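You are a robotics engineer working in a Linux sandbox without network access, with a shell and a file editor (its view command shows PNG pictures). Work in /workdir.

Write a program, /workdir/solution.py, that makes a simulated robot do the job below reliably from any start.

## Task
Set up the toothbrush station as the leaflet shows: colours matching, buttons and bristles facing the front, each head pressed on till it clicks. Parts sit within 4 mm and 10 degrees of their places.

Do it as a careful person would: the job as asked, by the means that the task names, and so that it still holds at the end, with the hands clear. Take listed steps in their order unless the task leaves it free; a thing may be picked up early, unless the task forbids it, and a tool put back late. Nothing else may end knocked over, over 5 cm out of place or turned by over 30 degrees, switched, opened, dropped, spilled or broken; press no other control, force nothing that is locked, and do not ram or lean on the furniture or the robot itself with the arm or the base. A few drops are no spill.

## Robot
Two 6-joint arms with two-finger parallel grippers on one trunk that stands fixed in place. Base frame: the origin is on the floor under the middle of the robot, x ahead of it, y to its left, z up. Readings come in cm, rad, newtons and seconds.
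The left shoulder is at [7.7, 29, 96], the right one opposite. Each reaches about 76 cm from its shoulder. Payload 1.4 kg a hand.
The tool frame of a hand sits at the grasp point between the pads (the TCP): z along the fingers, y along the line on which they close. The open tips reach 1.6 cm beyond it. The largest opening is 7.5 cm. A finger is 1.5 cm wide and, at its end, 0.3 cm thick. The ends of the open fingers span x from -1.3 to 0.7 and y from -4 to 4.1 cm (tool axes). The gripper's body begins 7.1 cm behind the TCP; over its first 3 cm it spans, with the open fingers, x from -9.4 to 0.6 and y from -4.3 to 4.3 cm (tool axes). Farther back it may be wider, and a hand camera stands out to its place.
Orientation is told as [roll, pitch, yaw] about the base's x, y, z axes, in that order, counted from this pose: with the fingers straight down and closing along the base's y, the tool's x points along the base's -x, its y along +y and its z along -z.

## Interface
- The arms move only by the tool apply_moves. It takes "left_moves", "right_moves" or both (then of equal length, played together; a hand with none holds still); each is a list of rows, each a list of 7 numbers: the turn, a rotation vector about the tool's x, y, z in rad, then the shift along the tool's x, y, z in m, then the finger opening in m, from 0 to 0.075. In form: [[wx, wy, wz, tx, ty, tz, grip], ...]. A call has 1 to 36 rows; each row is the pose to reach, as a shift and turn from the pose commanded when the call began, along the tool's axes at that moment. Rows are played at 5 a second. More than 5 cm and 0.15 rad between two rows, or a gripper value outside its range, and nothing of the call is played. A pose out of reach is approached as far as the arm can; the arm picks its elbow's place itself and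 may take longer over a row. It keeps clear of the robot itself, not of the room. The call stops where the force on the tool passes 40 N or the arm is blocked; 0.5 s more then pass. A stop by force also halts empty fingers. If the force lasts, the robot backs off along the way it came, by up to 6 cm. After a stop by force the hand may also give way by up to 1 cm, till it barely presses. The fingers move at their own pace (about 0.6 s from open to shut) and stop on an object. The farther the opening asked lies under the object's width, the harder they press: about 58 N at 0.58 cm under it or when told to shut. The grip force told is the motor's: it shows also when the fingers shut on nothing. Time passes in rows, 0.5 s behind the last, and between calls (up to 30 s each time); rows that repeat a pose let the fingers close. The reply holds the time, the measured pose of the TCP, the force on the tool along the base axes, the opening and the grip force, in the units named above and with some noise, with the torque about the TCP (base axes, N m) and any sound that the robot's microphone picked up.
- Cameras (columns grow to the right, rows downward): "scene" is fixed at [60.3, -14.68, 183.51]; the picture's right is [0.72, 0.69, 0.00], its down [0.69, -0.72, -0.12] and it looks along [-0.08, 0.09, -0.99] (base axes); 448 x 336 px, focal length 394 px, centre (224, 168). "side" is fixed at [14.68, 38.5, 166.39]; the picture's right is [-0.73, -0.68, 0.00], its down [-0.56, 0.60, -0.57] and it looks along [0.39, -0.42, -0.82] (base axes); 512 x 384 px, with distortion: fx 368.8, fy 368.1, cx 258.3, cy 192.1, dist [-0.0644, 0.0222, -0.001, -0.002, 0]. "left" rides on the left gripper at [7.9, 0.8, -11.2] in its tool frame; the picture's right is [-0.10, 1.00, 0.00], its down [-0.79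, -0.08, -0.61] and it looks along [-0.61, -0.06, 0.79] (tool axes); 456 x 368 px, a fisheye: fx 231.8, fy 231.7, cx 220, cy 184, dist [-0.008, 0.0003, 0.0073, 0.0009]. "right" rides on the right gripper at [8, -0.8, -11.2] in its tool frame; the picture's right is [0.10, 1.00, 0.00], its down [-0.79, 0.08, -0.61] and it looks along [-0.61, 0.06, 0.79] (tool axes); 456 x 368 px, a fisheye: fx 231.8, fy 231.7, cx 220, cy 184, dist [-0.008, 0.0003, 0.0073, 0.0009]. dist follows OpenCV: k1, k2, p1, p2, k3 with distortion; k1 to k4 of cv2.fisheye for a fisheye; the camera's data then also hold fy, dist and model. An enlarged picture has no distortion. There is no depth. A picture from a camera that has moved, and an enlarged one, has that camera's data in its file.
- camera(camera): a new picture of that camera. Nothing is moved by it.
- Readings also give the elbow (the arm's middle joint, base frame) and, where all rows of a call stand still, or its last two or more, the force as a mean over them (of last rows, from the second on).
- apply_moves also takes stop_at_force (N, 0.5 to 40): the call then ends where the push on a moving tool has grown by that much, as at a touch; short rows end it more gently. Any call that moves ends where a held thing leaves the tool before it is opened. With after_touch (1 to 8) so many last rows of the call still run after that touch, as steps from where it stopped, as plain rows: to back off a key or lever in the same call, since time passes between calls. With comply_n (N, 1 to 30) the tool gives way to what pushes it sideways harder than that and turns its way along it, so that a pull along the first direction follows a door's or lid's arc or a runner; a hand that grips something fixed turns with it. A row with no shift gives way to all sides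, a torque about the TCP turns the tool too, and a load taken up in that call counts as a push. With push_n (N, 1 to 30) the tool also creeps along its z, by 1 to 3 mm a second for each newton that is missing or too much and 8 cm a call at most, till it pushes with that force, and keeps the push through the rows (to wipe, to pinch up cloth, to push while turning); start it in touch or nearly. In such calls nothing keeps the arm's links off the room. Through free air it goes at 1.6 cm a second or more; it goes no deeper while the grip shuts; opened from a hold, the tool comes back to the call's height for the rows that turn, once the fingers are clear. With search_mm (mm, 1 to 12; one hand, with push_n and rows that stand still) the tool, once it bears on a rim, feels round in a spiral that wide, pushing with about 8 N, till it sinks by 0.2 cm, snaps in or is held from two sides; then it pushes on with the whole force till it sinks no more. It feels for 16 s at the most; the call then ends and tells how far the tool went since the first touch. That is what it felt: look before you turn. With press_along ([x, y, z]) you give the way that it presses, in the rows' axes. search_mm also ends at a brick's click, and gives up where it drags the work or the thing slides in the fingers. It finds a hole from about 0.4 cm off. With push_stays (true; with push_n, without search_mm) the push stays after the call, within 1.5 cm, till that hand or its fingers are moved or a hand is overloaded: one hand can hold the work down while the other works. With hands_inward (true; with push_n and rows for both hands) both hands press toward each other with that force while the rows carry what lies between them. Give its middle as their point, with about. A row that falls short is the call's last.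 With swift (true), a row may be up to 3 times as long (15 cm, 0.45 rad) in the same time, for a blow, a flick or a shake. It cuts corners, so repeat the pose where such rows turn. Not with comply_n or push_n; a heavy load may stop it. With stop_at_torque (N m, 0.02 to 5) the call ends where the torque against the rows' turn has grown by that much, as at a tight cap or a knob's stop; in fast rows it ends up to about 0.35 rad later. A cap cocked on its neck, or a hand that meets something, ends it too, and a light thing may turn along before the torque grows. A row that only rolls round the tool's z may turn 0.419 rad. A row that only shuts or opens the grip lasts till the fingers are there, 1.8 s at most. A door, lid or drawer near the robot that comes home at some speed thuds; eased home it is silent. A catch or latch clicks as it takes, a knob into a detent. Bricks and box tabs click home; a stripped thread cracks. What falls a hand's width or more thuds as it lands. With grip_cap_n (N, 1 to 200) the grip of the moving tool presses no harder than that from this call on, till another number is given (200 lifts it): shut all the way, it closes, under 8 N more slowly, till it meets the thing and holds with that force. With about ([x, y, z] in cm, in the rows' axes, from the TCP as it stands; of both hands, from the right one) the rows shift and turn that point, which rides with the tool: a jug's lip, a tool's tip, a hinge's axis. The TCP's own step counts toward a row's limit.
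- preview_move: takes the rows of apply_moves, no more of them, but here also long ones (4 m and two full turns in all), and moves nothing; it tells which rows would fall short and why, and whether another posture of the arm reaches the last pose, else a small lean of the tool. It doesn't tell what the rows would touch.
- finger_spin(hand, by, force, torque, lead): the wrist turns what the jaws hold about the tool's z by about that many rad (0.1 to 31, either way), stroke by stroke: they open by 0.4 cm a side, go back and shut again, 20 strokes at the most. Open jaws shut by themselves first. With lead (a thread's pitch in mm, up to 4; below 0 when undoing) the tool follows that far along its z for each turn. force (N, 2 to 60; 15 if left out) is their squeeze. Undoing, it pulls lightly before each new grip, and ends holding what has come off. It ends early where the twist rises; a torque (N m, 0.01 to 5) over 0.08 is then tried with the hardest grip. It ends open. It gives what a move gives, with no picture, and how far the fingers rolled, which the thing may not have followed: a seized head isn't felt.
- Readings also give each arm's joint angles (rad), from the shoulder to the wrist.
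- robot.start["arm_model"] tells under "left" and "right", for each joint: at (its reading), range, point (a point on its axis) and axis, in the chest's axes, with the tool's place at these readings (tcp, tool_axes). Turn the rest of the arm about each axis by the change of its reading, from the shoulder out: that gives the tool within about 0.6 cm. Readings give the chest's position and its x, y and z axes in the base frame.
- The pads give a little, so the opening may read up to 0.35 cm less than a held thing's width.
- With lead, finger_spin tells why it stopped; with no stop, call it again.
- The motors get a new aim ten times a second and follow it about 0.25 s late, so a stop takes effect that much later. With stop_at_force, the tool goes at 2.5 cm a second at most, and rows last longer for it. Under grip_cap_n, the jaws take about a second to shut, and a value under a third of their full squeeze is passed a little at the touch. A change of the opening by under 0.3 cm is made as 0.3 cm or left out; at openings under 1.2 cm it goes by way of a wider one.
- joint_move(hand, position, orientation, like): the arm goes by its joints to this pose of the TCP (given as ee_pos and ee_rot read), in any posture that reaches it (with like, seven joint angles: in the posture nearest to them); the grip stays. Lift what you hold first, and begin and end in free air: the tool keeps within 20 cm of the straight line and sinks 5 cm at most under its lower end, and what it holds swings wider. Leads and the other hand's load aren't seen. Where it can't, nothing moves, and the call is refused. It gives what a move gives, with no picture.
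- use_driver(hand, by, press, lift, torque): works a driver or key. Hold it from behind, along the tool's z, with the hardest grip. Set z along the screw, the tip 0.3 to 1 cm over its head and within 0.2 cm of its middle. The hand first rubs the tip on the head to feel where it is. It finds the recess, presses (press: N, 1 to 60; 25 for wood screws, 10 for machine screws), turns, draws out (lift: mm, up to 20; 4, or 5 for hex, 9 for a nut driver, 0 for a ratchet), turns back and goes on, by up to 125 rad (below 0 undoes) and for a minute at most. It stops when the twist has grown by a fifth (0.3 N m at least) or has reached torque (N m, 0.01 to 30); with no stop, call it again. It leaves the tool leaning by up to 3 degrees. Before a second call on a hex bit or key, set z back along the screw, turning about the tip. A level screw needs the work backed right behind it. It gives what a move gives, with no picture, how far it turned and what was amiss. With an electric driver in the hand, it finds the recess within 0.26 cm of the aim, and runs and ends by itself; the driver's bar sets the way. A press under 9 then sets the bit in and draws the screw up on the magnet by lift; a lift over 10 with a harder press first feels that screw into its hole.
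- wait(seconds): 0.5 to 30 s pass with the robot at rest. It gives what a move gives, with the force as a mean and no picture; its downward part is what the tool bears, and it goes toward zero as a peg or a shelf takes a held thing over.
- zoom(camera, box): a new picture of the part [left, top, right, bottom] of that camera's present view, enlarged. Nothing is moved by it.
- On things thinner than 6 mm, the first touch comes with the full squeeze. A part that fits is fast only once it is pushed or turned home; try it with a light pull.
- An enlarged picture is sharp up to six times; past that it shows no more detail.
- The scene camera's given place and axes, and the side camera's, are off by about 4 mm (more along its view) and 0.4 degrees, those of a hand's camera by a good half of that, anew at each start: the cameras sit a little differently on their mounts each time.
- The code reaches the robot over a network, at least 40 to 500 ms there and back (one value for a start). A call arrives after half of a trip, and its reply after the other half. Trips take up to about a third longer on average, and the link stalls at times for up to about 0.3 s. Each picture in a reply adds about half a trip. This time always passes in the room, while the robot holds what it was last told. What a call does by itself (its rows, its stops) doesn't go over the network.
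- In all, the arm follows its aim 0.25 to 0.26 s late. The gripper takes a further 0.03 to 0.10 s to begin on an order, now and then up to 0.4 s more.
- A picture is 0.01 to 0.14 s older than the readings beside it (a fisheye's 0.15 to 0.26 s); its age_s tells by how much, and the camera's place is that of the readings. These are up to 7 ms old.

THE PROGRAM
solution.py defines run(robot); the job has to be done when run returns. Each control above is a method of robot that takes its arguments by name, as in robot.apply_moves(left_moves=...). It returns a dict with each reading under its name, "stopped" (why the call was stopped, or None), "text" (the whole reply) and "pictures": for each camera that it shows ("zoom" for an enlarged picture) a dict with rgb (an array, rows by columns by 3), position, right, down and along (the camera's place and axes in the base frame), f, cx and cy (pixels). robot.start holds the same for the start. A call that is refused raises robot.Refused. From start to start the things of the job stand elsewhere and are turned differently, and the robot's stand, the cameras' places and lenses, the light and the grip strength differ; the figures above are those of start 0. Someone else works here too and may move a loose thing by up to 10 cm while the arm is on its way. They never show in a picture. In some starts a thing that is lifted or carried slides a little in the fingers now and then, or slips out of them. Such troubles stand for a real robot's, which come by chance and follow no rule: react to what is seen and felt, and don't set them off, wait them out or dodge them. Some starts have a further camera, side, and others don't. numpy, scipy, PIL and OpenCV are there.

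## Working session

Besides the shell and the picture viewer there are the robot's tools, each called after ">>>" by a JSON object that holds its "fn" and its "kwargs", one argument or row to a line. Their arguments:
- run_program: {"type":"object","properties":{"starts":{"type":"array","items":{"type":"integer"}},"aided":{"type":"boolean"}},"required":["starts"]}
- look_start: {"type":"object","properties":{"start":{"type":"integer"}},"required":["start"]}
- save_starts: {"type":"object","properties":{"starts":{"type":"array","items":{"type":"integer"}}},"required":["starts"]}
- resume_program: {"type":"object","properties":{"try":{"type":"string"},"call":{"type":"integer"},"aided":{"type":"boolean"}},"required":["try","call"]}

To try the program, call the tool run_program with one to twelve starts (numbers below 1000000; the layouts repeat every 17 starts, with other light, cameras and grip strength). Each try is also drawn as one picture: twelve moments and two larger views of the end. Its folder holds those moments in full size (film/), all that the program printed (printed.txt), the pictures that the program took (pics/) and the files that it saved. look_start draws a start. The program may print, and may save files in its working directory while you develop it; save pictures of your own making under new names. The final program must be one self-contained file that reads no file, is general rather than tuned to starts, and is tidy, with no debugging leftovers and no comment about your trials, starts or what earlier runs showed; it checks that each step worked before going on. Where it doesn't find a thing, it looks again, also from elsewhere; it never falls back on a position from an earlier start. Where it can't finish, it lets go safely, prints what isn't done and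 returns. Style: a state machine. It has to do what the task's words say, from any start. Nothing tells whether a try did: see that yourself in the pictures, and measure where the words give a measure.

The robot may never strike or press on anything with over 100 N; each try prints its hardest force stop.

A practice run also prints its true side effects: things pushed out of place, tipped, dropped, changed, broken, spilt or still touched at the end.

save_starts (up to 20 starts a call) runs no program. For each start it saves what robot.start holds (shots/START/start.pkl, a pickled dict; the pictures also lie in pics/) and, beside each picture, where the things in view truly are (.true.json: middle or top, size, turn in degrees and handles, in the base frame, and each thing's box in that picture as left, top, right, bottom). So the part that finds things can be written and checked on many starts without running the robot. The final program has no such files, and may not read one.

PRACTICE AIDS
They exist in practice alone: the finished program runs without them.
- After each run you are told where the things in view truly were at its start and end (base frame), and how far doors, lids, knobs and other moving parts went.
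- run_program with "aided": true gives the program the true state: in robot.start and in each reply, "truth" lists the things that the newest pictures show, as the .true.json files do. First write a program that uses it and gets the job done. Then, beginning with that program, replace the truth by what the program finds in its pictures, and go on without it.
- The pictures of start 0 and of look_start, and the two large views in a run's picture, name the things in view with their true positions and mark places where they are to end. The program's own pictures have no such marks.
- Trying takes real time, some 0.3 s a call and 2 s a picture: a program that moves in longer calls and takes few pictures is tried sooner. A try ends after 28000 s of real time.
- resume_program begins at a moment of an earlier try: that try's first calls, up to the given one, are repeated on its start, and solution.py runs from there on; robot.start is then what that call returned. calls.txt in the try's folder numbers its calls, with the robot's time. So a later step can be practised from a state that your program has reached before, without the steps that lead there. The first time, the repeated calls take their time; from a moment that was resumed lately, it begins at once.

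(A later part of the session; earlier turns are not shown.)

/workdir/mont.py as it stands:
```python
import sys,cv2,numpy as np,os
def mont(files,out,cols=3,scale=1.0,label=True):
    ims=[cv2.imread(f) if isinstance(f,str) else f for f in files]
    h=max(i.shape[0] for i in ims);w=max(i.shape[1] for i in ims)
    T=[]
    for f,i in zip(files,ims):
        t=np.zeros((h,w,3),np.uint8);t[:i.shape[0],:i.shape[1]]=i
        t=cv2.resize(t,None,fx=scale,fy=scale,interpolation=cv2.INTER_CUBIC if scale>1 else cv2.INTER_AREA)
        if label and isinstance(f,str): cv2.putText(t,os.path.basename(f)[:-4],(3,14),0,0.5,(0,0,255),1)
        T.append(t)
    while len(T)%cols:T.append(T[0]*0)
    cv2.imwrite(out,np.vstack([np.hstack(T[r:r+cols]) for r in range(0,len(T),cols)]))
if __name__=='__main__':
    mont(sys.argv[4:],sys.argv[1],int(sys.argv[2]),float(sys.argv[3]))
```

View /workdir/runs/019_start9/film.png

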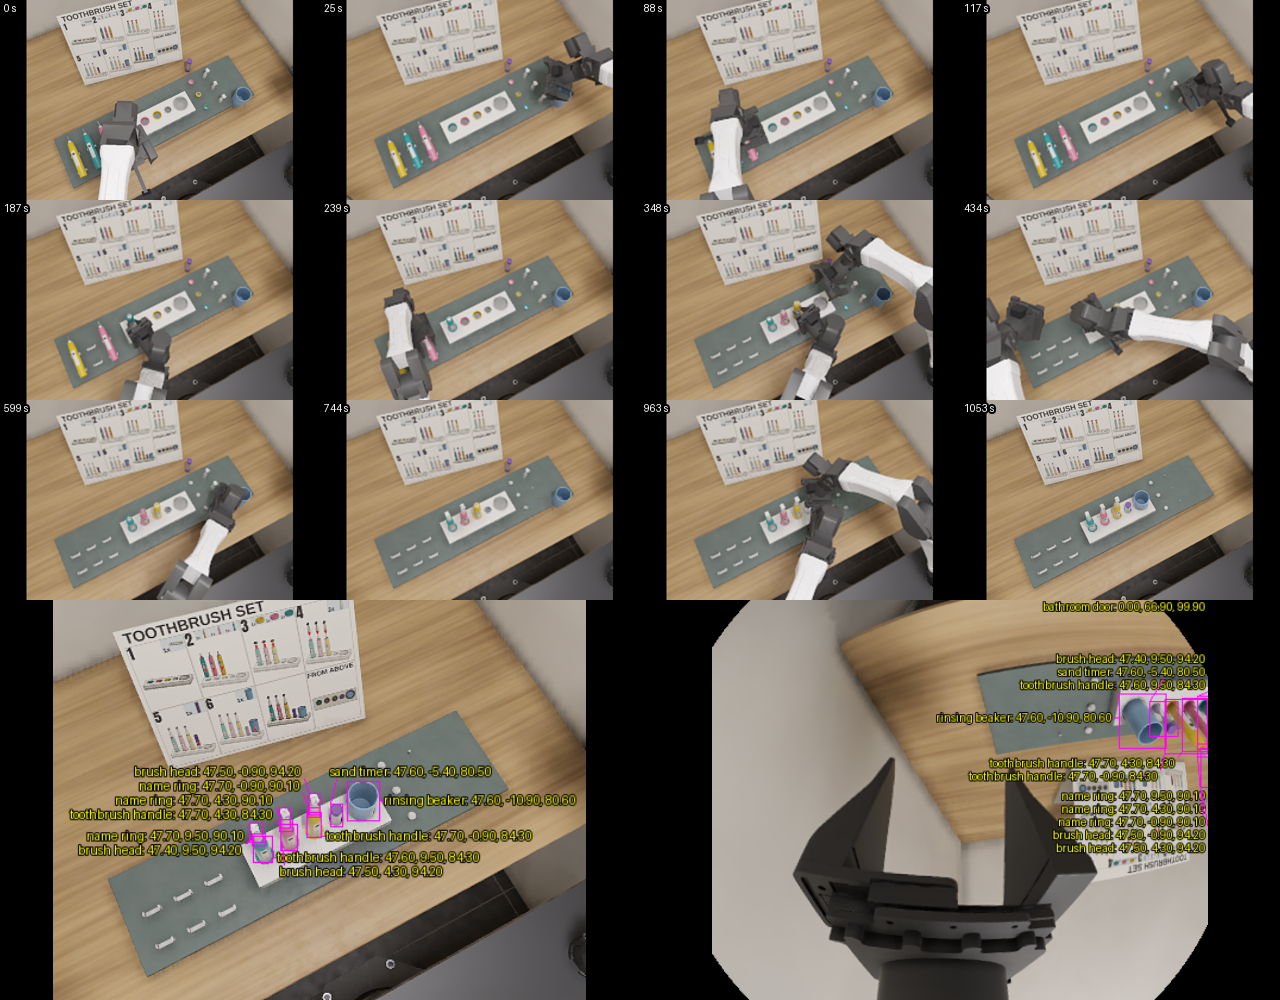

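```bash
cd /workdir; grep -v "^  #\|^      off" runs/019_start9/log.txt | sed -E 's/(station|board|[a-zA-Z-]+):[0-9.]+\/[0-9]+\/[0-9]+ /&/g; s/ [a-zA-Z-]+:[0-9.]+\/[0-9]+\/[0-9]+//g' | cut -c1-200 | sed -n '75,330p'
```

```text
    beaker True [ 37.82 -32.12  79.57] [-0.01  0.    1.  ] [-1.    0.02 -0.01]
== PLAN #66  cpu50 real113
   plan tH left h5.7 p75 y10 None
== FETCH #66 tH cpu54 real118
v038 #69 l f435 hand 0.05 0.18 *tH:0.99/2/225 tH d[0.1 0.1 0.2] T[-1  0  1] yaw -86/0 tilt 90/90
v039 #72 l f364 hand 0.11 0.07 *tH:0.84/2/190 tH d[0.  0.  0.1] T[-1  0  1] yaw -86/0 tilt 90/90
v040 #78 l f384 hand 0.11 0.15 *tH:0.85/1/150 tH d[-0.7 -0.  -0.6] T[0 0 1] yaw -95/0 tilt 90/90
   held [-0.95 -0.14  5.97] planned [-0.96 -0.17  5.66] [ 0.11 -0.73 -1.12]
== CARRY #78 tH cpu56 real128
== ALIGN #80 tH cpu59 real139
v041 #81 l f301 hand 0.41 0.29 *station:0.84/3/96 *tH:0.97/0/120 tH d[ 1.1 -3.4 -4.4] T[ 0 -1  1] yaw -0/-1 tilt 1/1
v042 #82 r f548 hand 0.16 0.25 *station:1.00/2/123 *tH:0.88/1/113 tH d[-0.4  0.   0. ] T[ 0 -1  1] yaw -0/-1 tilt 1/1
v043 #84 l f296 hand 0.07 0.12 *station:0.85/2/114 *tH:0.98/1/123 tH d[-0.1 -0.3 -0.8] T[ 0 -1  1] yaw -0/-1 tilt 0/0
v044 #85 r f557 hand 0.02 0.01 *station:1.00/1/123 *tH:0.90/1/115 tH d[-0.  0.  0.] T[ 0 -1  1] yaw -0/-1 tilt 0/0
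   misfit [0.08 3.22 0.04] [ 0.59 -0.51 32.23] doubt 0.32  True
== INSERT #85 tH cpu61 real145
   misfit [ 0.05 -0.08  0.14] [ 0.49  0.07 -0.76] doubt 0.75  True
== RELEASE #98 tH cpu61 real154
v045 #102 l f442 hand 0.11 0.19 *station:0.00/0/0 *tH:0.99/1/208 tH d[-0.  -0.4  0.2] T[-1 -1  1] yaw -0/-1 tilt 0/0
v046 #103 r f667 hand 0.01 0.01 *station:1.00/1/145 *tH:0.90/2/107 tH d[0.9 0.3 0.4] T[ 0 -1  1] yaw -0/-1 tilt 0/0
   misfit [0.09 0.05 0.04] [ 0.93 -0.04  0.53] doubt 0.51  True
== PLAN #103  cpu62 real158
   plan pH left h5.7 p75 y0 None
== FETCH #103 pH cpu64 real159
v047 #106 l f429 hand 0.05 0.12 *pH:0.99/2/222 pH d[-0.   0.1 -0. ] T[-1  0  0] yaw -92/0 tilt 90/90
v048 #109 l f364 hand 0.22 0.05 *pH:0.99/2/188 pH d[ 0.  0. -0.] T[-1  0  0] yaw -92/0 tilt 90/90
v049 #113 l f389 hand 0.02 0.06 *pH:0.94/1/148 pH d[-0.3 -0.   0.2] T[1 0 0] yaw -89/0 tilt 90/90
   held [-0.95  0.02  5.76] planned [-0.98  0.    5.66] [-0.04  0.21 -0.62]
== CARRY #113 pH cpu66 real172
== ALIGN #116 pH cpu72 real186
v050 #117 l f292 hand 0.12 0.10 *station:0.89/2/153 *pH:0.92/1/114 pH d[ 1.1 -0.8 -0.8] T[ 0 -1  0] yaw 1/1 tilt 0/1
v051 #118 r f537 hand 0.11 0.14 *station:1.00/1/132 *pH:0.87/1/113 pH d[-0.2  0.1  0.1] T[ 0 -1  0] yaw 1/1 tilt 0/1
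v052 #120 l f306 hand 0.12 0.13 *station:0.89/3/118 *pH:0.96/0/120 pH d[-0.4 -1.1 -0.4] T[ 1 -1  1] yaw -0/0 tilt 0/0
v053 #121 r f553 hand 0.02 0.03 *station:1.00/1/135 *pH:0.90/2/114 pH d[-0.3  0.  -0. ] T[ 0 -1  1] yaw -0/0 tilt 0/0
   misfit [0.12 3.1  0.08] [-0.76 -0.98 31.01] doubt 0.33  True
== INSERT #121 pH cpu74 real191
   misfit [0.1  0.   0.58] [ 0.57 -0.79  0.01] doubt 0.71  True
== RELEASE #135 pH cpu74 real201
v054 #139 l f455 hand 0.10 0.12 *station:0.00/0/0 *pH:0.97/1/211 pH d[-0.1 -0.1 -0. ] T[-1 -1  0] yaw 0/0 tilt 0/0
v055 #140 r f652 hand 0.03 0.03 *station:1.00/2/164 *pH:0.98/2/106 pH d[1.  0.1 0.4] T[ 0 -1  1] yaw 0/0 tilt 0/0
   misfit [0.09 0.04 0.06] [0.92 0.08 0.38] doubt 0.48  True
== PLAN #140  cpu74 real205
   plan yH left h5.7 p75 y10 None
== FETCH #140 yH cpu75 real206
v056 #143 l f425 hand 0.15 0.18 *yH:0.99/2/225 yH d[ 0.  -0.1  0.1] T[-1  0  0] yaw -90/0 tilt 90/90
v057 #146 l f364 hand 0.14 0.12 *yH:0.95/2/187 yH d[-0.  0. -0.] T[-1  0  0] yaw -90/0 tilt 90/90
v058 #152 l f387 hand 0.03 0.14 *yH:0.93/1/147 yH d[-0.1  0.1 -0.3] T[ 1 -1  2] yaw -90/0 tilt 90/90
   held [-0.96 -0.16  5.8 ] planned [-0.96 -0.17  5.66] [-0.02 -0.08  0.05]
== CARRY #152 yH cpu78 real219
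== ALIGN #155 yH cpu83 real233
v059 #156 l f290 hand 0.17 0.17 *station:0.88/2/133 *yH:0.96/1/113 yH d[ 1.7 -0.5 -1. ] T[ 0 -1  0] yaw 1/0 tilt 0/0
v060 #157 r f528 hand 0.13 0.10 *station:1.00/1/125 *yH:0.88/1/110 yH d[-0.1  0.  -0. ] T[ 0 -1  0] yaw 1/0 tilt 0/0
v061 #159 l f302 hand 0.01 0.08 *station:0.90/0/103 *yH:0.97/0/120 yH d[-0.   0.1  0.1] T[ 1 -1  0] yaw 0/-1 tilt 0/0
v062 #160 r f550 hand 0.02 0.04 *station:1.00/1/128 *yH:0.96/3/117 yH d[-0.3 -0.  -0. ] T[ 0 -1  0] yaw 0/-1 tilt 0/0
   misfit [0.13 3.27 0.39] [ 0.96  0.93 32.69] doubt 0.32  True
== INSERT #160 yH cpu85 real238
   misfit [ 0.06 -0.01  0.12] [ 0.45  0.34 -0.09] doubt 0.71  True
== RELEASE #183 yH cpu86 real251
v063 #187 l f453 hand 0.05 0.05 *station:0.00/0/0 *yH:0.98/1/210 yH d[-0.1 -0.4  0.3] T[ 0 -1  1] yaw -0/-1 tilt 0/0
v064 #188 r f649 hand 0.03 0.04 *station:1.00/1/151 *yH:0.95/1/108 yH d[0.4 0.1 0.2] T[ 0 -1  1] yaw -0/-1 tilt 0/0
   misfit [0.06 0.05 0.07] [ 0.45 -0.32  0.52] doubt 0.46  True
== PLAN #188  cpu86 real256
   plan ring-t right h1.6 p40 y-250 None
== FETCH #188 ring-t cpu87 real256
v065 #191 r f1420 hand 0.11 0.06 *ring-t:0.97/1/60 ring-t d[ 0.2  0.1 -0.1] T[0 0 0] yaw -112/0 tilt 1/0
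v066 #194 r f1193 hand 0.07 0.11 *ring-t:0.57/2/49 ring-t d[ 0.1  0.  -0.1] T[0 0 0] yaw -112/0 tilt 1/0
v067 #197 r f1458 hand 0.04 0.03 *ring-t:0.79/3/38 ring-t d[ 2.   0.5 -1.3] T[ 3  0 -1] yaw -111/12 tilt 4/5
   held [ 0.36 -0.54  1.78] planned [ 0.22 -0.6   1.58] [ 0.17  5.84 -0.58]
== CARRY #197 ring-t cpu90 real267
== ALIGN #199 ring-t cpu90 real272
v068 #200 r f772 hand 0.16 0.16 *tH:0.97/2/99 *ring-t:0.82/1/38 ring-t d[-0.3 -1.4 -0. ] T[ 2 -1  0] yaw -100/23 tilt 0/2 tH d[0. 0. 0.] T[ 0 -1  1] yaw -0/-1 tilt 0/0
v069 #201 l f1271 hand 0.15 0.23 *tH:0.97/2/101 *ring-t:1.00/1/22 ring-t d[-1.4 -0.5  0.6] T[ 0 -1  1] yaw -100/23 tilt 0/2 tH d[ 0. -0.  0.] T[ 0 -1  1] yaw -0/-1 tilt 0/0
v070 #203 r f846 hand 0.12 0.14 *tH:0.96/3/103 *ring-t:0.84/0/38 ring-t d[0.7 0.2 1. ] T[ 0 -1  0] yaw -100/23 tilt 1/3 tH d[-0.  0. -0.] T[ 0 -1  1] yaw -0/-1 tilt 0/0
v071 #204 l f1405 hand 0.08 0.03 *tH:0.98/1/105 *ring-t:1.00/2/25 ring-t d[-0.3 -0.2  0.3] T[ 0 -1  0] yaw -100/23 tilt 1/3 tH d[ 0. -0. -0.] T[ 0 -1  1] yaw -0/-1 tilt 0/0
   misfit [0.13 4.05 0.63] [ 0.91  1.01 40.5 ] doubt 0.29  True
== INSERT #204 ring-t cpu93 real278
   misfit [0.25 0.01 0.54] [2.08 1.33 0.08] doubt 0.72  True
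== RELEASE #215 ring-t cpu93 real286
v072 #219 r f1101 hand 0.01 0.03 *tH:1.00/1/95 *ring-t:0.97/1/37 ring-t d[-0.1  0.1 -0.1] T[ 0 -1  0] yaw -100/23 tilt 0/0 tH d[0. 0. 0.] T[ 0 -1  1] yaw -0/-1 tilt 0/0
v073 #220 l f1455 hand 0.05 0.01 *tH:0.99/2/81 *ring-t:0.94/1/36 ring-t d[-0.2  0.1 -0.1] T[0 0 0] yaw -100/23 tilt 0/0 tH d[-0.5 -0.  -0. ] T[-1 -1  1] yaw -0/-1 tilt 0/0
   misfit [ 0.01 -0.01  0.13] [ 0.08  0.12 -0.14] doubt 0.24  True
== REVIEW #220 tH cpu94 real290
v074 #223 l f409 hand 0.08 0.07 *tH:0.86/2/154 tH d[ 0.1 -0.1  0. ] T[ 0 -1  1] yaw -2/-1 tilt 0/0
    tH True (array([0.04, 0.03, 0.27]), array([-1.52]))
== PLAN #223  cpu95 real294
   plan ring-y right h1.6 p25 y-230 None
== FETCH #223 ring-y cpu95 real294
v075 #226 r f1503 hand 0.11 0.09 *ring-y:1.00/2/64 ring-y d[-0. -0.  0.] T[0 0 0] yaw -139/0 tilt 1/1
v076 #229 r f1246 hand 0.05 0.07 *ring-y:0.95/1/60 ring-y d[0. 0. 0.] T[0 0 0] yaw -139/0 tilt 0/1
v077 #234 r f1506 hand 0.06 0.08 *ring-y:0.97/1/31 ring-y d[-0.6 -0.1 -0.4] T[0 0 1] yaw -139/1 tilt 0/1
   held [ 0.19 -0.22  1.62] planned [ 0.27 -0.32  1.65] [-0.11 -0.03 -0.01]
== CARRY #234 ring-y cpu96 real305
== ALIGN #236 ring-y cpu96 real309
v078 #237 r f919 hand 0.10 0.22 *yH:0.98/1/123 *ring-y:0.97/0/31 ring-y d[-0.6 -1.  -0.1] T[-1 -2  2] yaw -110/29 tilt 0/1 yH d[-0.  0. -0.] T[ 0 -1  1] yaw -1/-1 tilt 0/0
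v079 #238 l f1248 hand 0.03 0.19 *yH:0.95/1/95 *ring-y:0.88/2/17 ring-y d[ 1.4  0.6 -1. ] T[ 0 -1  1] yaw -110/29 tilt 1/1 yH d[0. 0. 0.] T[ 0 -1  1] yaw -1/-1 tilt 0/0
   misfit [0.19 4.11 0.9 ] [ 1.52  1.13 41.14] doubt 0.38  True
== INSERT #238 ring-y cpu98 real312
   misfit [ 0.22 -0.05  0.71] [ 2.05  0.79 -0.55] doubt 0.73  True
== RELEASE #254 ring-y cpu98 real322
v080 #258 r f1186 hand 0.12 0.10 *yH:0.91/2/94 *ring-y:1.00/2/37 ring-y d[-0.4  0.8  0.3] T[0 0 1] yaw -110/30 tilt 0/0 yH d[-0.2  0.4  0. ] T[ 0 -1  1] yaw -1/2 tilt 0/0
v081 #259 l f1514 hand 0.01 0.03 *yH:0.94/1/79 *ring-y:0.97/1/37 ring-y d[-0.3 -0.1 -0.2] T[ 0 -1  1] yaw -110/30 tilt 0/0 yH d[-0.2 -0.1 -0. ] T[ 0 -1  1] yaw -1/2 tilt 0/0
   misfit [0.02 0.01 0.33] [-0.08  0.22  0.14] doubt 0.25  True
== REVIEW #259 yH cpu99 real327
v082 #262 r f409 hand 0.10 0.23 *yH:0.91/2/152 yH d[ 0.1 -0.3 -0. ] T[ 0 -1  1] yaw 1/2 tilt 0/0
    yH True (array([0.07, 0.04, 0.31]), array([0.75]))
== PLAN #262  cpu100 real330
   plan ring-p right h1.6 p30 y40 None
== FETCH #262 ring-p cpu100 real331
v083 #264 r f1503 hand 0.04 0.04 *ring-p:0.98/1/61 ring-p d[-0.  0.  0.] T[0 0 1] yaw -33/0 tilt 1/1
v084 #267 r f1275 hand 0.16 0.09 *ring-p:0.98/3/62 ring-p d[-0. -0. -0.] T[0 0 1] yaw -33/0 tilt 1/1
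v085 #273 r f1529 hand 0.08 0.12 *ring-p:1.00/2/33 ring-p d[-0.9  0.1 -0.7] T[0 0 1] yaw -33/-1 tilt 2/3
   held [-0.42 -0.4   1.63] planned [-0.38 -0.32  1.64] [-0.08  1.32  0.86]
== CARRY #273 ring-p cpu102 real339
== ALIGN #275 ring-p cpu102 real343
v086 #276 r f942 hand 0.07 0.15 *pH:0.97/1/114 *ring-p:1.00/1/34 ring-p d[-0.5 -0.7 -0.2] T[-1 -1  1] yaw -1/32 tilt 1/1 pH d[0. 0. 0.] T[ 0 -1  1] yaw 1/0 tilt 0/0
v087 #277 l f1246 hand 0.13 0.31 *pH:0.99/2/95 *ring-p:0.00/0/0 ring-p d[ 0. -0.  0.] T[-1 -1  1] yaw -1/32 tilt 1/1 pH d[ 0. -0.  0.] T[ 0 -1  1] yaw 1/0 tilt 0/0
   misfit [0.25 4.08 0.57] [ 2.48 -0.55 40.8 ] doubt 1.08  True
== INSERT #277 ring-p cpu103 real346
   misfit [0.09 0.02 0.04] [-0.17 -0.86  0.22] doubt 1.11  True
== RELEASE #296 ring-p cpu103 real357
v088 #300 r f1306 hand 0.07 0.09 *pH:1.00/1/81 *ring-p:0.97/1/37 ring-p d[ 0.2 -0.5  0.1] T[ 0 -1  0] yaw -0/33 tilt 0/0 pH d[-0.  -0.2 -0. ] T[ 0 -1  1] yaw 1/0 tilt 0/0
v089 #301 l f1503 hand 0.04 0.06 *pH:0.96/1/79 *ring-p:0.97/1/37 ring-p d[ 0.4  0.5 -0.2] T[ 0 -1  0] yaw 0/33 tilt 0/0 pH d[ 0.2  0.3 -0. ] T[ 0 -1  1] yaw 1/0 tilt 0/0
   misfit [ 0.03 -0.    0.04] [ 0.31 -0.07 -0.04] doubt 0.23  True
== REVIEW #301 pH cpu104 real362
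v090 #304 l f418 hand 0.03 0.10 *pH:0.95/1/150 pH d[ 0.1 -0.   0. ] T[ 0 -1  1] yaw -0/0 tilt 0/0
    pH True (array([0.11, 0.03, 0.12]), array([-0.02]))
== PLAN #304  cpu105 real365
   plan head-t left h3.2 p50 y-50 None
== FETCH #304 head-t cpu107 real368
v091 #306 l f758 hand 0.28 0.35 *head-t:0.86/4/155 head-t d[-0.3 -0.2  0.2] T[2 0 0] yaw 4/4 tilt 0/0
v092 #309 l f609 hand 0.19 0.12 *head-t:0.85/3/148 head-t d[0.  0.1 0. ] T[2 0 0] yaw 4/4 tilt 0/0
v093 #314 l f679 hand 0.26 0.26 *head-t:0.98/7/59 head-t d[ 0.   1.1 -0.3] T[1 0 1] yaw 3/4 tilt 2/3
   held [-0.98  1.08  2.75] planned [-0.9   1.08  3.18] [ 0.48 -1.28  1.54]
== CARRY #314 head-t cpu109 real377
== ALIGN #316 head-t cpu109 real384
v094 #317 l f514 hand 0.09 0.07 *tH:1.00/0/26 *head-t:1.00/4/44 head-t d[-0.4  0.1  0.9] T[2 0 2] yaw 1/2 tilt 1/1 tH d[-0.  0.  0.] T[ 0 -1  1] yaw -1/-1 tilt 0/0
v095 #318 r f925 hand 0.15 0.16 *tH:0.96/1/27 *head-t:0.86/4/96 head-t d[ 0.8 -1.2 -0.6] T[ 3 -1  1] yaw 3/2 tilt 1/1 tH d[-0.1 -0.   0. ] T[ 0 -1  1] yaw -1/-1 tilt 0/0
v096 #320 l f542 hand 0.03 0.03 *tH:0.97/1/31 *head-t:1.00/2/46 head-t d[-0.2  0.1  0.3] T[2 0 1] yaw -0/-1 tilt 0/0 tH d[-0.  0.  0.] T[ 0 -1  1] yaw -1/-1 tilt 0/0
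v097 #321 r f960 hand 0.02 0.02 *tH:0.97/1/30 *head-t:0.94/3/90 head-t d[ 0.1 -0.3 -0.2] T[2 0 1] yaw 2/-1 tilt 0/0 tH d[-0.  0.  0.] T[ 0 -1  1] yaw -1/-1 tilt 0/0
   misfit [0.27 3.16 0.31] [ 2.65 -0.64 31.63] doubt 0.27  True
== INSERT #321 head-t cpu111 real391
   misfit [0.07 3.14 0.17] [ 0.43  0.59 31.42] doubt 0.94  True
== ALIGN #331 head-t cpu111 real402
v098 #332 l f546 hand 0.07 0.11 *tH:1.00/2/31 *head-t:0.98/1/45 head-t d[ 0.1  0.6 -0.5] T[2 0 1] yaw 0/-3 tilt 0/0 tH d[-0.  -0.6  0. ] T[ 1 -1  1] yaw -1/-1 tilt 0/0
v099 #333 r f969 hand 0.03 0.02 *tH:0.91/2/33 *head-t:0.99/3/92 head-t d[ 0.3 -0.4 -0.3] T[2 0 1] yaw 1/-3 tilt 0/0 tH d[-0.5  0.6  0. ] T[ 0 -1  1] yaw -1/-1 tilt 0/0
   misfit [0.19 3.11 0.32] [ 1.82  0.46 31.06] doubt 0.30  True
== INSERT #333 head-t cpu112 real405
   misfit [0.52 1.33 1.22] [ 4.81 -2.06 13.31] doubt 0.60  True
== PRESS #342 head-t cpu112 real415
   misfit [ 0.09 -0.08  0.07] [-0.82  0.32 -0.78] doubt 0.63 snap True
== RELEASE #351 head-t cpu112 real426
v100 #355 l f879 hand 0.04 0.09 *tH:0.00/0/0 *head-t:0.93/2/182 head-t d[-0.1  0.4  0.6] T[2 0 1] yaw -5/-3 tilt 0/0 tH d[0.1 0.3 0. ] T[0 0 1] yaw -3/0 tilt 0/0
v101 #356 r f1291 hand 0.01 0.01 *tH:0.00/0/0 *head-t:0.97/1/183 head-t d[ 0.  -0.1 -0.1] T[2 0 1] yaw -3/-3 tilt 0/0 tH d[-0.1 -0.   0. ] T[0 0 1] yaw -2/0 tilt 0/0
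   misfit [0.04 0.05 0.35] [-0.36  0.06  0.5 ] doubt 0.26 snap True
== REVIEW #356 tH cpu113 real432
v102 #359 l f416 hand 0.14 0.12 *tH:0.69/2/134 tH d[ 0.  -0.2  0. ] T[0 0 1] yaw -1/0 tilt 0/0
    tH True (array([0.06, 0.04, 0.09]), array([-1.21, -3.42]))
== PLAN #359  cpu114 real435
   plan head-p right h2.5 p30 y10 None
== FETCH #359 head-p cpu115 real436
v103 #362 r f777 hand 0.04 0.05 *head-p:0.91/1/177 head-p d[0. 0. 0.] T[2 0 0] yaw -8/-8 tilt 0/0
v104 #365 r f571 hand 0.07 0.06 *head-p:0.89/1/161 head-p d[-0. -0.  0.] T[2 0 0] yaw -8/-8 tilt 0/0
v105 #371 r f639 hand 0.08 0.14 *head-p:0.97/2/58 head-p d[0.3 0.1 0.2] T[2 1 0] yaw -12/-9 tilt 1/0
   held [-0.38 -0.11  2.42] planned [-0.3  -0.05  2.52] [ 0.31 -0.51  4.32]
== CARRY #371 head-p cpu117 real447
== ALIGN #373 head-p cpu117 real456
v106 #374 r f550 hand 0.16 0.09 *pH:0.88/1/25 *head-p:0.94/1/53 head-p d[-0.8  1.2 -0.6] T[2 0 1] yaw 0/3 tilt 1/1 pH d[-0.  0.  0.] T[ 0 -1  1] yaw -0/0 tilt 0/0
v107 #375 l f891 hand 0.05 0.05 *pH:0.87/1/31 *head-p:0.95/1/20 head-p d[ 0.3  0.1 -0. ] T[2 0 1] yaw 0/3 tilt 1/1 pH d[ 0. -0.  0.] T[ 0 -1  1] yaw -0/0 tilt 0/0
   misfit [0.09 3.37 0.64] [ 0.68  0.57 33.71] doubt 0.31  True
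== INSERT #375 head-p cpu118 real459
   misfit [0.55 1.29 1.31] [ 3.78  3.93 12.94] doubt 0.60  True
== PRESS #385 head-p cpu118 real470
   misfit [0.12 0.06 0.07] [-0.6   1.04  0.64] doubt 0.74 snap True
== RELEASE #394 head-p cpu118 real482
v108 #398 r f911 hand 0.16 0.18 *pH:0.00/0/0 *head-p:0.90/2/199 head-p d[-0.1  0.1  0.6] T[ 3 -1  1] yaw 3/3 tilt 0/0 pH d[-0.2  0.3  0. ] T[-1  0  1] yaw 1/0 tilt 0/0
v109 #399 l f1204 hand 0.05 0.06 *pH:0.00/0/0 *head-p:0.91/2/117 head-p d[-0.2  0.   0. ] T[ 2 -1  1] yaw 3/3 tilt 0/0 pH d[-0.  0.  0.] T[-1  0  1] yaw 1/0 tilt 0/0
   misfit [0.01 0.06 0.08] [ 0.01 -0.13  0.6 ] doubt 0.28 snap True
== REVIEW #399 pH cpu120 real487
v110 #402 l f428 hand 0.19 0.13 *pH:0.74/2/136 pH d[ 0.2 -0.3  0. ] T[ 0 -1  1] yaw -0/0 tilt 0/0
    pH True (array([0.06, 0.02, 0.17]), array([-0.47,  3.1 ]))
== PLAN #402  cpu121 real491
   plan head-y right h2.6 p20 y30 None
== FETCH #402 head-y cpu122 real492
v111 #405 r f847 hand 0.06 0.07 *head-y:0.95/1/198 head-y d[-0.  0. -0.] T[2 0 0] yaw 11/10 tilt 0/0
v112 #408 r f609 hand 0.06 0.05 *head-y:0.92/1/181 head-y d[ 0.  0. -0.] T[2 0 0] yaw 11/10 tilt 0/0
v113 #414 r f670 hand 0.07 0.06 *head-y:0.95/3/75 head-y d[0.6 0.2 0.5] T[2 1 1] yaw 13/11 tilt 1/1
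   held [-0.2  -0.09  2.47] planned [-0.18 -0.1   2.56] [-0.2  -0.62 -2.4 ]
== CARRY #414 head-y cpu123 real503
== ALIGN #416 head-y cpu123 real510
v114 #417 r f575 hand 0.12 0.10 *yH:0.93/1/29 *head-y:0.98/1/64 head-y d[-0.8  0.5  0.8] T[ 2 -1  1] yaw 1/-2 tilt 1/2 yH d[-0.  0.  0.] T[ 0 -1  1] yaw 1/2 tilt 0/0
v115 #418 l f881 hand 0.13 0.30 *yH:0.93/0/30 *head-y:0.95/1/21 head-y d[ 0.2  0.1 -0.1] T[ 2 -1  1] yaw 0/-2 tilt 1/2 yH d[-0.  0. -0.] T[ 0 -1  1] yaw 1/2 tilt 0/0
v116 #420 r f596 hand 0.05 0.07 *yH:0.96/1/28 *head-y:0.98/1/66 head-y d[-0.3  0.3 -0. ] T[ 2 -1  1] yaw -0/-2 tilt 0/1 yH d[-0.  0. -0.] T[ 0 -1  1] yaw 1/2 tilt 0/0
v117 #421 l f946 hand 0.01 0.02 *yH:0.91/1/32 *head-y:1.00/1/22 head-y d[ 0.1  0.  -0. ] T[ 3 -1  0] yaw -0/-2 tilt 0/1 yH d[-0.  0. -0.] T[ 0 -1  1] yaw 1/2 tilt 0/0
   misfit [0.31 2.86 0.28] [ 2.69  1.47 28.58] doubt 0.25  True
== INSERT #421 head-y cpu126 real518
   misfit [0.35 1.4  0.85] [ 2.86  2.09 13.99] doubt 0.61  True
== PRESS #431 head-y cpu126 real528
   misfit [0.1  0.14 0.01] [-0.89  0.43  1.38] doubt 0.67 snap True
== RELEASE #440 head-y cpu126 real539
v118 #444 r f1005 hand 0.13 0.14 *yH:0.00/0/0 *head-y:0.92/3/197 head-y d[1.3 0.7 0.6] T[3 0 0] yaw -1/-2 tilt 0/1 yH d[1.2 0.2 0. ] T[ 0 -1  1] yaw 1/2 tilt 0/0
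v119 #445 l f1216 hand 0.03 0.08 *yH:0.00/0/0 *head-y:0.96/2/107 head-y d[-0.2 -0.  -0. ] T[3 0 0] yaw -1/-2 tilt 0/1 yH d[0.  0.1 0. ] T[ 0 -1  1] yaw 1/2 tilt 0/0
   misfit [0.04 0.05 0.19] [-0.12  0.37  0.54] doubt 0.25 snap True
== REVIEW #445 yH cpu127 real544
v120 #448 r f416 hand 0.15 0.04 *yH:0.72/2/135 yH d[-0.1  0.2 -0. ] T[ 0 -1  1] yaw 1/2 tilt 0/0
    yH True (array([0.13, 0.02, 0.21]), array([ 1.12, -0.72]))
== PLAN #448  cpu128 real548
   plan timer right h6.1 p45 y40 None
== FETCH #448 timer cpu130 real550
v121 #450 r f648 hand 0.06 0.03 *timer:0.75/3/76 timer d[  8.5 -10.7  -6.4] T[  8 -11  -6] yaw -97/86 tilt 9/0
!!!! SETBACK the timer has shifted
== RECOVER #450 timer cpu132 real554
== PLAN #453  cpu132 real556
   plan timer right h6.1 p45 y50 None
== FETCH #453 timer cpu133 real557
v122 #455 r f639 hand 0.06 0.04 *timer:0.46/4/89 timer d[-0. -0. -0.] T[  8 -11  -6] yaw -97/86 tilt 9/0
!!!! SETBACK the timer is not where it was
== RECOVER #455 timer cpu133 real559
== SEARCH #458 timer cpu133 real561
v123 #460 r f632 hand 0.10 0.12 *timer:0.85/2/81 timer d[-5.2  8.   4.2] T[ 3 -3 -2] yaw -97/86 tilt 2/0
    timer True [ 59.73 -21.83  78.41] [ 0.03 -0.02  1.  ] [-0.11 -0.99 -0.02]
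== PLAN #460  cpu134 real563
   plan timer right h6.1 p45 y60 None
== FETCH #460 timer cpu135 real564
v124 #462 r f639 hand 0.06 0.06 *timer:0.59/3/92 timer d[-1.5  1.7  2. ] T[ 2 -1  0] yaw -98/86 tilt 2/0
v125 #465 r f511 hand 0.14 0.09 *timer:0.66/2/92 timer d[ 0.2 -0.7 -0.2] T[ 2 -2  0] yaw -99/86 tilt 2/0
v126 #469 r f561 hand 0.01 0.06 *timer:0.83/1/64 timer d[-0.1  0.3  0.3] T[ 1 -2  1] yaw -96/86 tilt 1/1
   held [-0.09 -0.15  6.06] planned [-0.07 -0.12  6.14] [-0.69  0.22 -2.81]
== CARRY #469 timer cpu137 real572
== ALIGN #471 timer cpu137 real580
v127 #472 r f497 hand 0.14 0.17 *station:1.00/1/138 *timer:0.86/1/58 timer d[ 0.7 -1.7  0. ] T[0 1 0] yaw 40/-138 tilt 1/0
v128 #473 l f855 hand 0.13 0.08 *station:0.99/2/90 *timer:0.77/2/35 timer d[ 0.1 -1.   0.4] T[0 0 0] yaw 40/-138 tilt 1/0
v129 #475 r f485 hand 0.06 0.12 *station:1.00/1/141 *timer:0.84/0/56 timer d[ 0.2 -0.4 -0.3] T[ 0 -1  0] yaw 40/-138 tilt 0/1
v130 #476 l f879 hand 0.01 0.01 *station:1.00/1/91 *timer:0.81/1/37 timer d[ 0.  -0.2  0. ] T[ 0 -1  0] yaw 40/-138 tilt 0/1
   misfit [0.26 3.1  0.5 ] [ 0.84  2.48 30.98] doubt 0.24  True
== INSERT #476 timer cpu140 real586
   misfit [ 0.03 -0.01  0.05] [-0.32 -0.14 -0.12] doubt 0.65  True
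== RELEASE #500 timer cpu140 real608
v131 #504 r f753 hand 0.16 0.22 *station:0.98/3/195 *timer:0.90/1/62 timer d[-0.   0.5  0.5] T[ 0 -1  0] yaw 40/-139 tilt 0/0
v132 #505 l f1130 hand 0.03 0.03 *station:1.00/1/82 *timer:0.90/1/59 timer d[-0.  -0.3  0.1] T[ 0 -2  1] yaw 40/-139 tilt 0/0
   misfit [0.03 0.06 0.2 ] [-0.18  0.17  0.61] doubt 0.48  True
== PLAN #505  cpu141 real613
   plan beaker right h5.8 p20 y-240 None
== FETCH #505 beaker cpu142 real614
v133 #508 r f627 hand 0.16 0.08 *beaker:0.74/2/275 beaker d[ 0.1 -0.1 -0.1] T[-1 -1  0] yaw 179/104 tilt 0/0
v134 #511 r f488 hand 0.05 0.02 *beaker:0.78/1/257 beaker d[-0. -0. -0.] T[-1 -1  0] yaw 179/104 tilt 0/0
v135 #516 r f534 hand 0.02 0.03 *beaker:0.78/2/185 beaker d[ 0.4 -0.5  0.8] T[-1 -1  1] yaw 179/104 tilt 0/1
   held [ 0.03 -0.03  5.74] planned [0.  0.  5.8] [-0.05  0.1  -0.08]
== CARRY #516 beaker cpu144 real627
== ALIGN #518 beaker cpu144 real634
v136 #519 r f535 hand 0.12 0.20 *station:1.00/2/50 *beaker:0.66/1/184 beaker d[ 0.6 -1.1  0.1] T[0 1 0] yaw -50/-125 tilt 0/0
v137 #520 l f818 hand 0.13 0.07 *station:1.00/1/47 *beaker:0.73/3/112 beaker d[-0.3 -1.1  0.4] T[0 0 1] yaw -50/-125 tilt 1/0
v138 #522 r f525 hand 0.04 0.08 *station:1.00/1/49 *beaker:0.74/1/181 beaker d[ 0.3 -0.2  0. ] T[0 1 1] yaw -50/-124 tilt 0/0
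v139 #523 l f856 hand 0.03 0.03 *station:1.00/1/46 *beaker:0.64/2/116 beaker d[ 0.  -0.4  0.2] T[0 0 1] yaw -50/-124 tilt 0/0
   misfit [0.25 3.08 0.22] [ 1.76  1.79 30.78] doubt 0.25  True
== INSERT #523 beaker cpu147 real641
   misfit [0.04 0.06 0.08] [ 0.27 -0.29  0.65] doubt 0.64  True
```

```bash
cd /workdir && cp solution.py tmp/sol_019.py; cp -r src tmp/src_019; awk '/== INSERT #321/,/== RELEASE #351/' runs/019_start9/log.txt | grep -v "^v" | paste - - | cut -c1-200 | sed 's/  */ /g'; grep -v "^  #\|^      off" runs/019_start9/log.txt | sed -E 's/ [a-zA-Z-]+:[0-9.]+\/[0-9]+\/[0-9]+//g' | cut -c1-170 | tail -42; python3 mont.py tmp/m.png 3 0.75 runs/019_start9/v121.jpg runs/019_start9/v122.jpg runs/019_start9/v123.jpg runs/019_start9/v124.jpg runs/019_start9/v087.jpg runs/019_start9/v107.jpg
```

```text
== INSERT #321 head-t cpu111 real391	 #322 t616 l n2 d0.78 g0.00 [46.71 10.34 97.05] F [-0.6 0.3 0.2] op 1.28 57.7 
 off [-1.07 1.26 0.54] rot [-0.03 0.06 0.2 ]	 #323 t617 l n2 d0.50 g0.00 [46.65 10.09 96.72] F [1.1 0.1 0.6] op 1.25 58.6 
 off [-1.77 -1.21 -0.77] rot [-0.03 0.15 -0.28]	 #324 t618 l n2 d0.40 g0.00 [46.84 10.28 96.62] F [-0.8 -0.3 1.7] op 1.25 57.7 
 off [0.22 0.72 0.24] rot [ 0.02 0.06 -0.04]	 #325 t619 l n2 d0.25 g0.00 [46.84 10.21 96.37] F [ 0. -0.4 0.9] op 1.25 58.1 
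 off [ 0.3 -0.03 -0.26] rot [-0.09 -0.09 -0.17]	 #326 t621 l n2 d0.21 g0.00 [46.81 10.21 96.17] F [0.7 1. 0.5] op 1.25 58.1 
 off [ 0.02 -0.01 -0.01] rot [-0.09 -0.09 -0.17]	 #327 t622 l n2 d0.20 g0.00 [46.78 10.19 96.02] F [-0.1 -0.6 0.9] op 1.25 57.9 
 off [-0.2 -0.15 0.45] rot [-0.04 -0.15 -0.03]	 #328 t623 l n2 d0.20 g0.00 [46.83 10.26 95.8 ] F [0.1 0. 1.5] op 1.25 58.2 
 off [0.3 0.59 0.25] rot [-0.01 -0.09 0.1 ]	 #329 t624 l n2 d0.32 g0.00 [46.88 10.13 95.66] F [-0.3 -0.6 1.5] op 1.25 58.0 
 off [ 1. -0.83 1.86] rot [-0.24 -0.47 -0.15]	 #330 t626 l n2 d0.33 g0.00 [47.12 10.03 95.62] F [-0.3 0.8 2.6] op 1.25 58.0 
 off [ 3.84 -1.93 4.45] rot [-0.47 -1.17 -0.09]	 #331 t628 l n7 d2.37 g0.00 [46.87 10.26 97.34] F [-0.1 -0.1 -1.7] op 1.25 58.5 
 misfit [0.07 3.14 0.17] [ 0.43 0.59 31.42] doubt 0.94 True	== ALIGN #331 head-t cpu111 real402
 misfit [0.19 3.11 0.32] [ 1.82 0.46 31.06] doubt 0.30 True	== INSERT #333 head-t cpu112 real405
 #334 t631 l n2 d0.42 g0.00 [46.82 10.12 97.37] F [ 0.9 -0.6 0.2] op 1.25 58.2 	 off [ 0.76 -0.64 2.92] rot [0.12 0.09 0.16]
 #335 t632 l n2 d0.66 g0.00 [46.77 10.18 96.86] F [ 0.6 -0.7 1. ] op 1.25 58.4 	 off [ 0.47 -0.08 -0.07] rot [ 0.08 -0.11 0.11]
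 #336 t633 l n2 d0.21 g0.00 [46.78 10.14 96.77] F [-0.1 -0.4 1. ] op 1.25 58.5 	 off [ 0.69 -0.47 1. ] rot [ 0.05 -0.26 0.19]
 #337 t634 l n2 d0.24 g0.00 [46.71 10.24 96.32] F [-1. 0.7 -0.4] op 1.25 58.0 	 off [-0.25 0.51 -1.32] rot [ 0.08 0.05 -0.12]
 #338 t636 l n2 d0.33 g0.00 [46.76 10.1 96.18] F [-0.5 0.1 0.2] op 1.25 57.9 	 off [ 0.4 -0.89 0.59] rot [ 0.04 -0.19 -0.18]
 #339 t637 l n2 d0.21 g0.00 [46.69 10.15 95.95] F [0. 0. 0.5] op 1.25 58.0 	 off [-0.28 -0.42 0.3 ] rot [-0.03 -0.19 -0.17]
 #340 t638 l n2 d0.32 g0.00 [46.83 10.19 95.66] F [-1.6 0.2 0.6] op 1.25 57.4 	 off [1.19 0.03 0.42] rot [-0.01 -0.22 -0.01]
 #341 t639 l n2 d0.31 g0.00 [47.01 10.13 95.62] F [ 0.3 -0.3 2.1] op 1.25 58.0 	 off [ 3.27 -0.65 3.02] rot [-0.2 -0.69 -0. ]
 #342 t640 l n2 d0.30 g0.00 [47.14 10. 95.58] F [-0.5 0.1 2.8] op 1.25 58.0 	 off [ 4.81 -2.06 5.63] rot [-0.4 -1.15 -0.22]
 misfit [0.52 1.33 1.22] [ 4.81 -2.06 13.31] doubt 0.60 True	== PRESS #342 head-t cpu112 real415
 #343 t642 l n2 d1.72 g0.00 [46.42 10.36 95.49] F [-0.3 1. 3.1] op 1.25 58.4 	 off [-2.96 1.15 0.09] rot [0.2 0.62 0.27]
 #344 t643 l n2 d1.11 g0.00 [46.28 10.69 94.8 ] F [0.5 0.2 5.1] op 1.25 57.9 	 off [-4.5 3.96 -5.98] rot [0.67 1.53 0.38]
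 #345 t644 l n2 d1.75 g0.00 [46.55 10.34 94.4 ] F [-0.2 -1.3 11.3] op 1.25 58.0 	 off [-0.65 -0.62 -3.06] rot [-0.03 -0.14 -0.15]
 #346 t646 l n2 d2.32 g0.00 [46.38 10.49 93.7 ] F [ 0.7 -0.7 14. ] op 1.25 57.9 {'heard': 'snap'} 	 off [-2.19 0.14 -5.89] rot [-0.06 0.57 -0.25]
 #347 t647 l n2 d1.81 g0.00 [46.78 10.24 93.8 ] F [-2.6 0.5 13.3] op 1.25 58.4 	 off [ 1.87 -1.82 0.03] rot [-0.54 -0.3 -0.04]
 #348 t648 l n2 d1.13 g0.00 [46.6 10.19 94. ] F [ 0.6 -0.8 7.9] op 1.25 58.0 	 off [-0.33 -1.38 0.97] rot [-0.17 -0.1 0.04]
 #349 t649 l n2 d1.49 g0.00 [46.67 10.29 94.12] F [ 0.1 -1.4 4.4] op 1.25 57.9 	 off [0.02 0.36 0.23] rot [-0.12 -0.18 0.02]
 #350 t650 l n2 d1.32 g0.00 [46.66 10.26 94.2 ] F [ 0. -1.1 1.6] op 1.25 57.9 	 off [-0.58 0.92 -0.23] rot [0.09 0.07 0.13]
 #351 t651 l n2 d0.53 g0.00 [46.64 10.21 94.17] F [-0.4 -0.4 1.5] op 1.25 57.9 	 off [-0.82 0.32 -0.26] rot [-0.05 0.05 -0.14]
 misfit [ 0.09 -0.08 0.07] [-0.82 0.32 -0.78] doubt 0.63 snap True	== RELEASE #351 head-t cpu112 real426
   misfit [0.25 3.08 0.22] [ 1.76  1.79 30.78] doubt 0.25  True
== INSERT #523 beaker cpu147 real641
   misfit [0.04 0.06 0.08] [ 0.27 -0.29  0.65] doubt 0.64  True
== RELEASE #541 beaker cpu147 real655
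v140 #545 r f705 hand 0.18 0.23 *station:0.99/5/79 *beaker:0.85/1/253 beaker d[0.3 0.9 0.2] T[ 0 -1  0] yaw -50/-124 tilt 0/0
v141 #546 l f989 hand 0.05 0.03 *station:1.00/3/48 *beaker:0.76/3/106 beaker d[-0.1 -0.7  0.6] T[ 0 -1  1] yaw -50/-124 tilt 0/0
   misfit [0.02 0.08 0.17] [0.09 0.21 0.78] doubt 0.31  True
== REVIEW #546 tH cpu148 real660
v142 #549 l f417 hand 0.04 0.16 *tH:0.69/1/136 tH d[0. 0. 0.] T[0 0 1] yaw -1/0 tilt 0/0
    tH True (array([0.08, 0.04, 0.25]), array([-0.74, -3.45]))
== REVIEW #549 pH cpu149 real665
v143 #551 l f426 hand 0.05 0.11 *pH:0.80/1/137 pH d[ 0. -0.  0.] T[ 0 -1  1] yaw -1/0 tilt 0/0
    pH True (array([0.09, 0.02, 0.11]), array([-0.56,  2.81]))
== REVIEW #551 yH cpu150 real667
v144 #554 r f418 hand 0.12 0.18 *yH:0.70/2/135 yH d[-0.   0.1  0. ] T[ 0 -1  1] yaw 2/2 tilt 0/0
    yH True (array([0.08, 0.02, 0.19]), array([ 1.5 , -0.75]))
== REVIEW #554 ring-t cpu151 real672
v145 #557 l f1264 hand 0.09 0.04 *ring-t:0.96/0/28 ring-t d[ 0. -0.  0.] T[0 0 1] yaw -101/24 tilt 0/0
    ring-t True (array([0.03, 0.02, 0.37]), array([-100.52]))
== REVIEW #557 ring-p cpu152 real676
v146 #559 l f1323 hand 0.16 0.13 *ring-p:1.00/2/24 ring-p d[-0. -0.  0.] T[ 0 -1  1] yaw -1/33 tilt 0/0
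    ring-p True (array([0.03, 0.03, 0.36]), array([-0.97]))
== REVIEW #559 ring-y cpu152 real678
v147 #562 r f1252 hand 0.10 0.22 *ring-y:0.92/1/26 ring-y d[ 0.  -0.1  0. ] T[0 0 0] yaw -108/30 tilt 0/0
    ring-y True (array([0.02, 0.03, 0.13]), array([-107.7]))
== REVIEW #562 head-t cpu153 real682
v148 #565 l f745 hand 0.07 0.16 *head-t:0.97/2/130 head-t d[-0. -0. -0.] T[ 2 -1  1] yaw -4/-3 tilt 0/0
    head-t True (array([0.03, 0.04, 0.47]), array([-3.51]))
== REVIEW #565 head-p cpu153 real685
v149 #567 l f737 hand 0.07 0.17 *head-p:0.97/2/131 head-p d[0. 0. 0.] T[ 2 -1  0] yaw 3/3 tilt 0/0
    head-p True (array([0.02, 0.04, 0.37]), array([2.68]))
== REVIEW #567 head-y cpu154 real687
v150 #570 r f727 hand 0.08 0.14 *head-y:0.95/1/130 head-y d[-0.  0.  0.] T[ 2 -1  0] yaw -1/-2 tilt 0/0
    head-y True (array([0.03, 0.04, 0.37]), array([-1.04]))
== REVIEW #570 timer cpu155 real691
v151 #572 r f623 hand 0.14 0.29 *timer:0.81/2/43 timer d[-0.  -0.  -0.1] T[ 0 -1  1] yaw 40/-139 tilt 1/0
    timer True (array([0.1 , 0.06, 0.75]), array([40.06]))
== REVIEW #572 beaker cpu155 real693
v152 #574 r f545 hand 0.14 0.15 *beaker:0.79/4/166 beaker d[-0.   0.2 -0. ] T[ 0 -2  1] yaw -50/-124 tilt 0/0
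    beaker True (array([0.04, 0.06, 0.42]), array([-49.74]))
== FINISH #574  cpu156 real695
real 696.8458232879639 cpu 156.168916359
```

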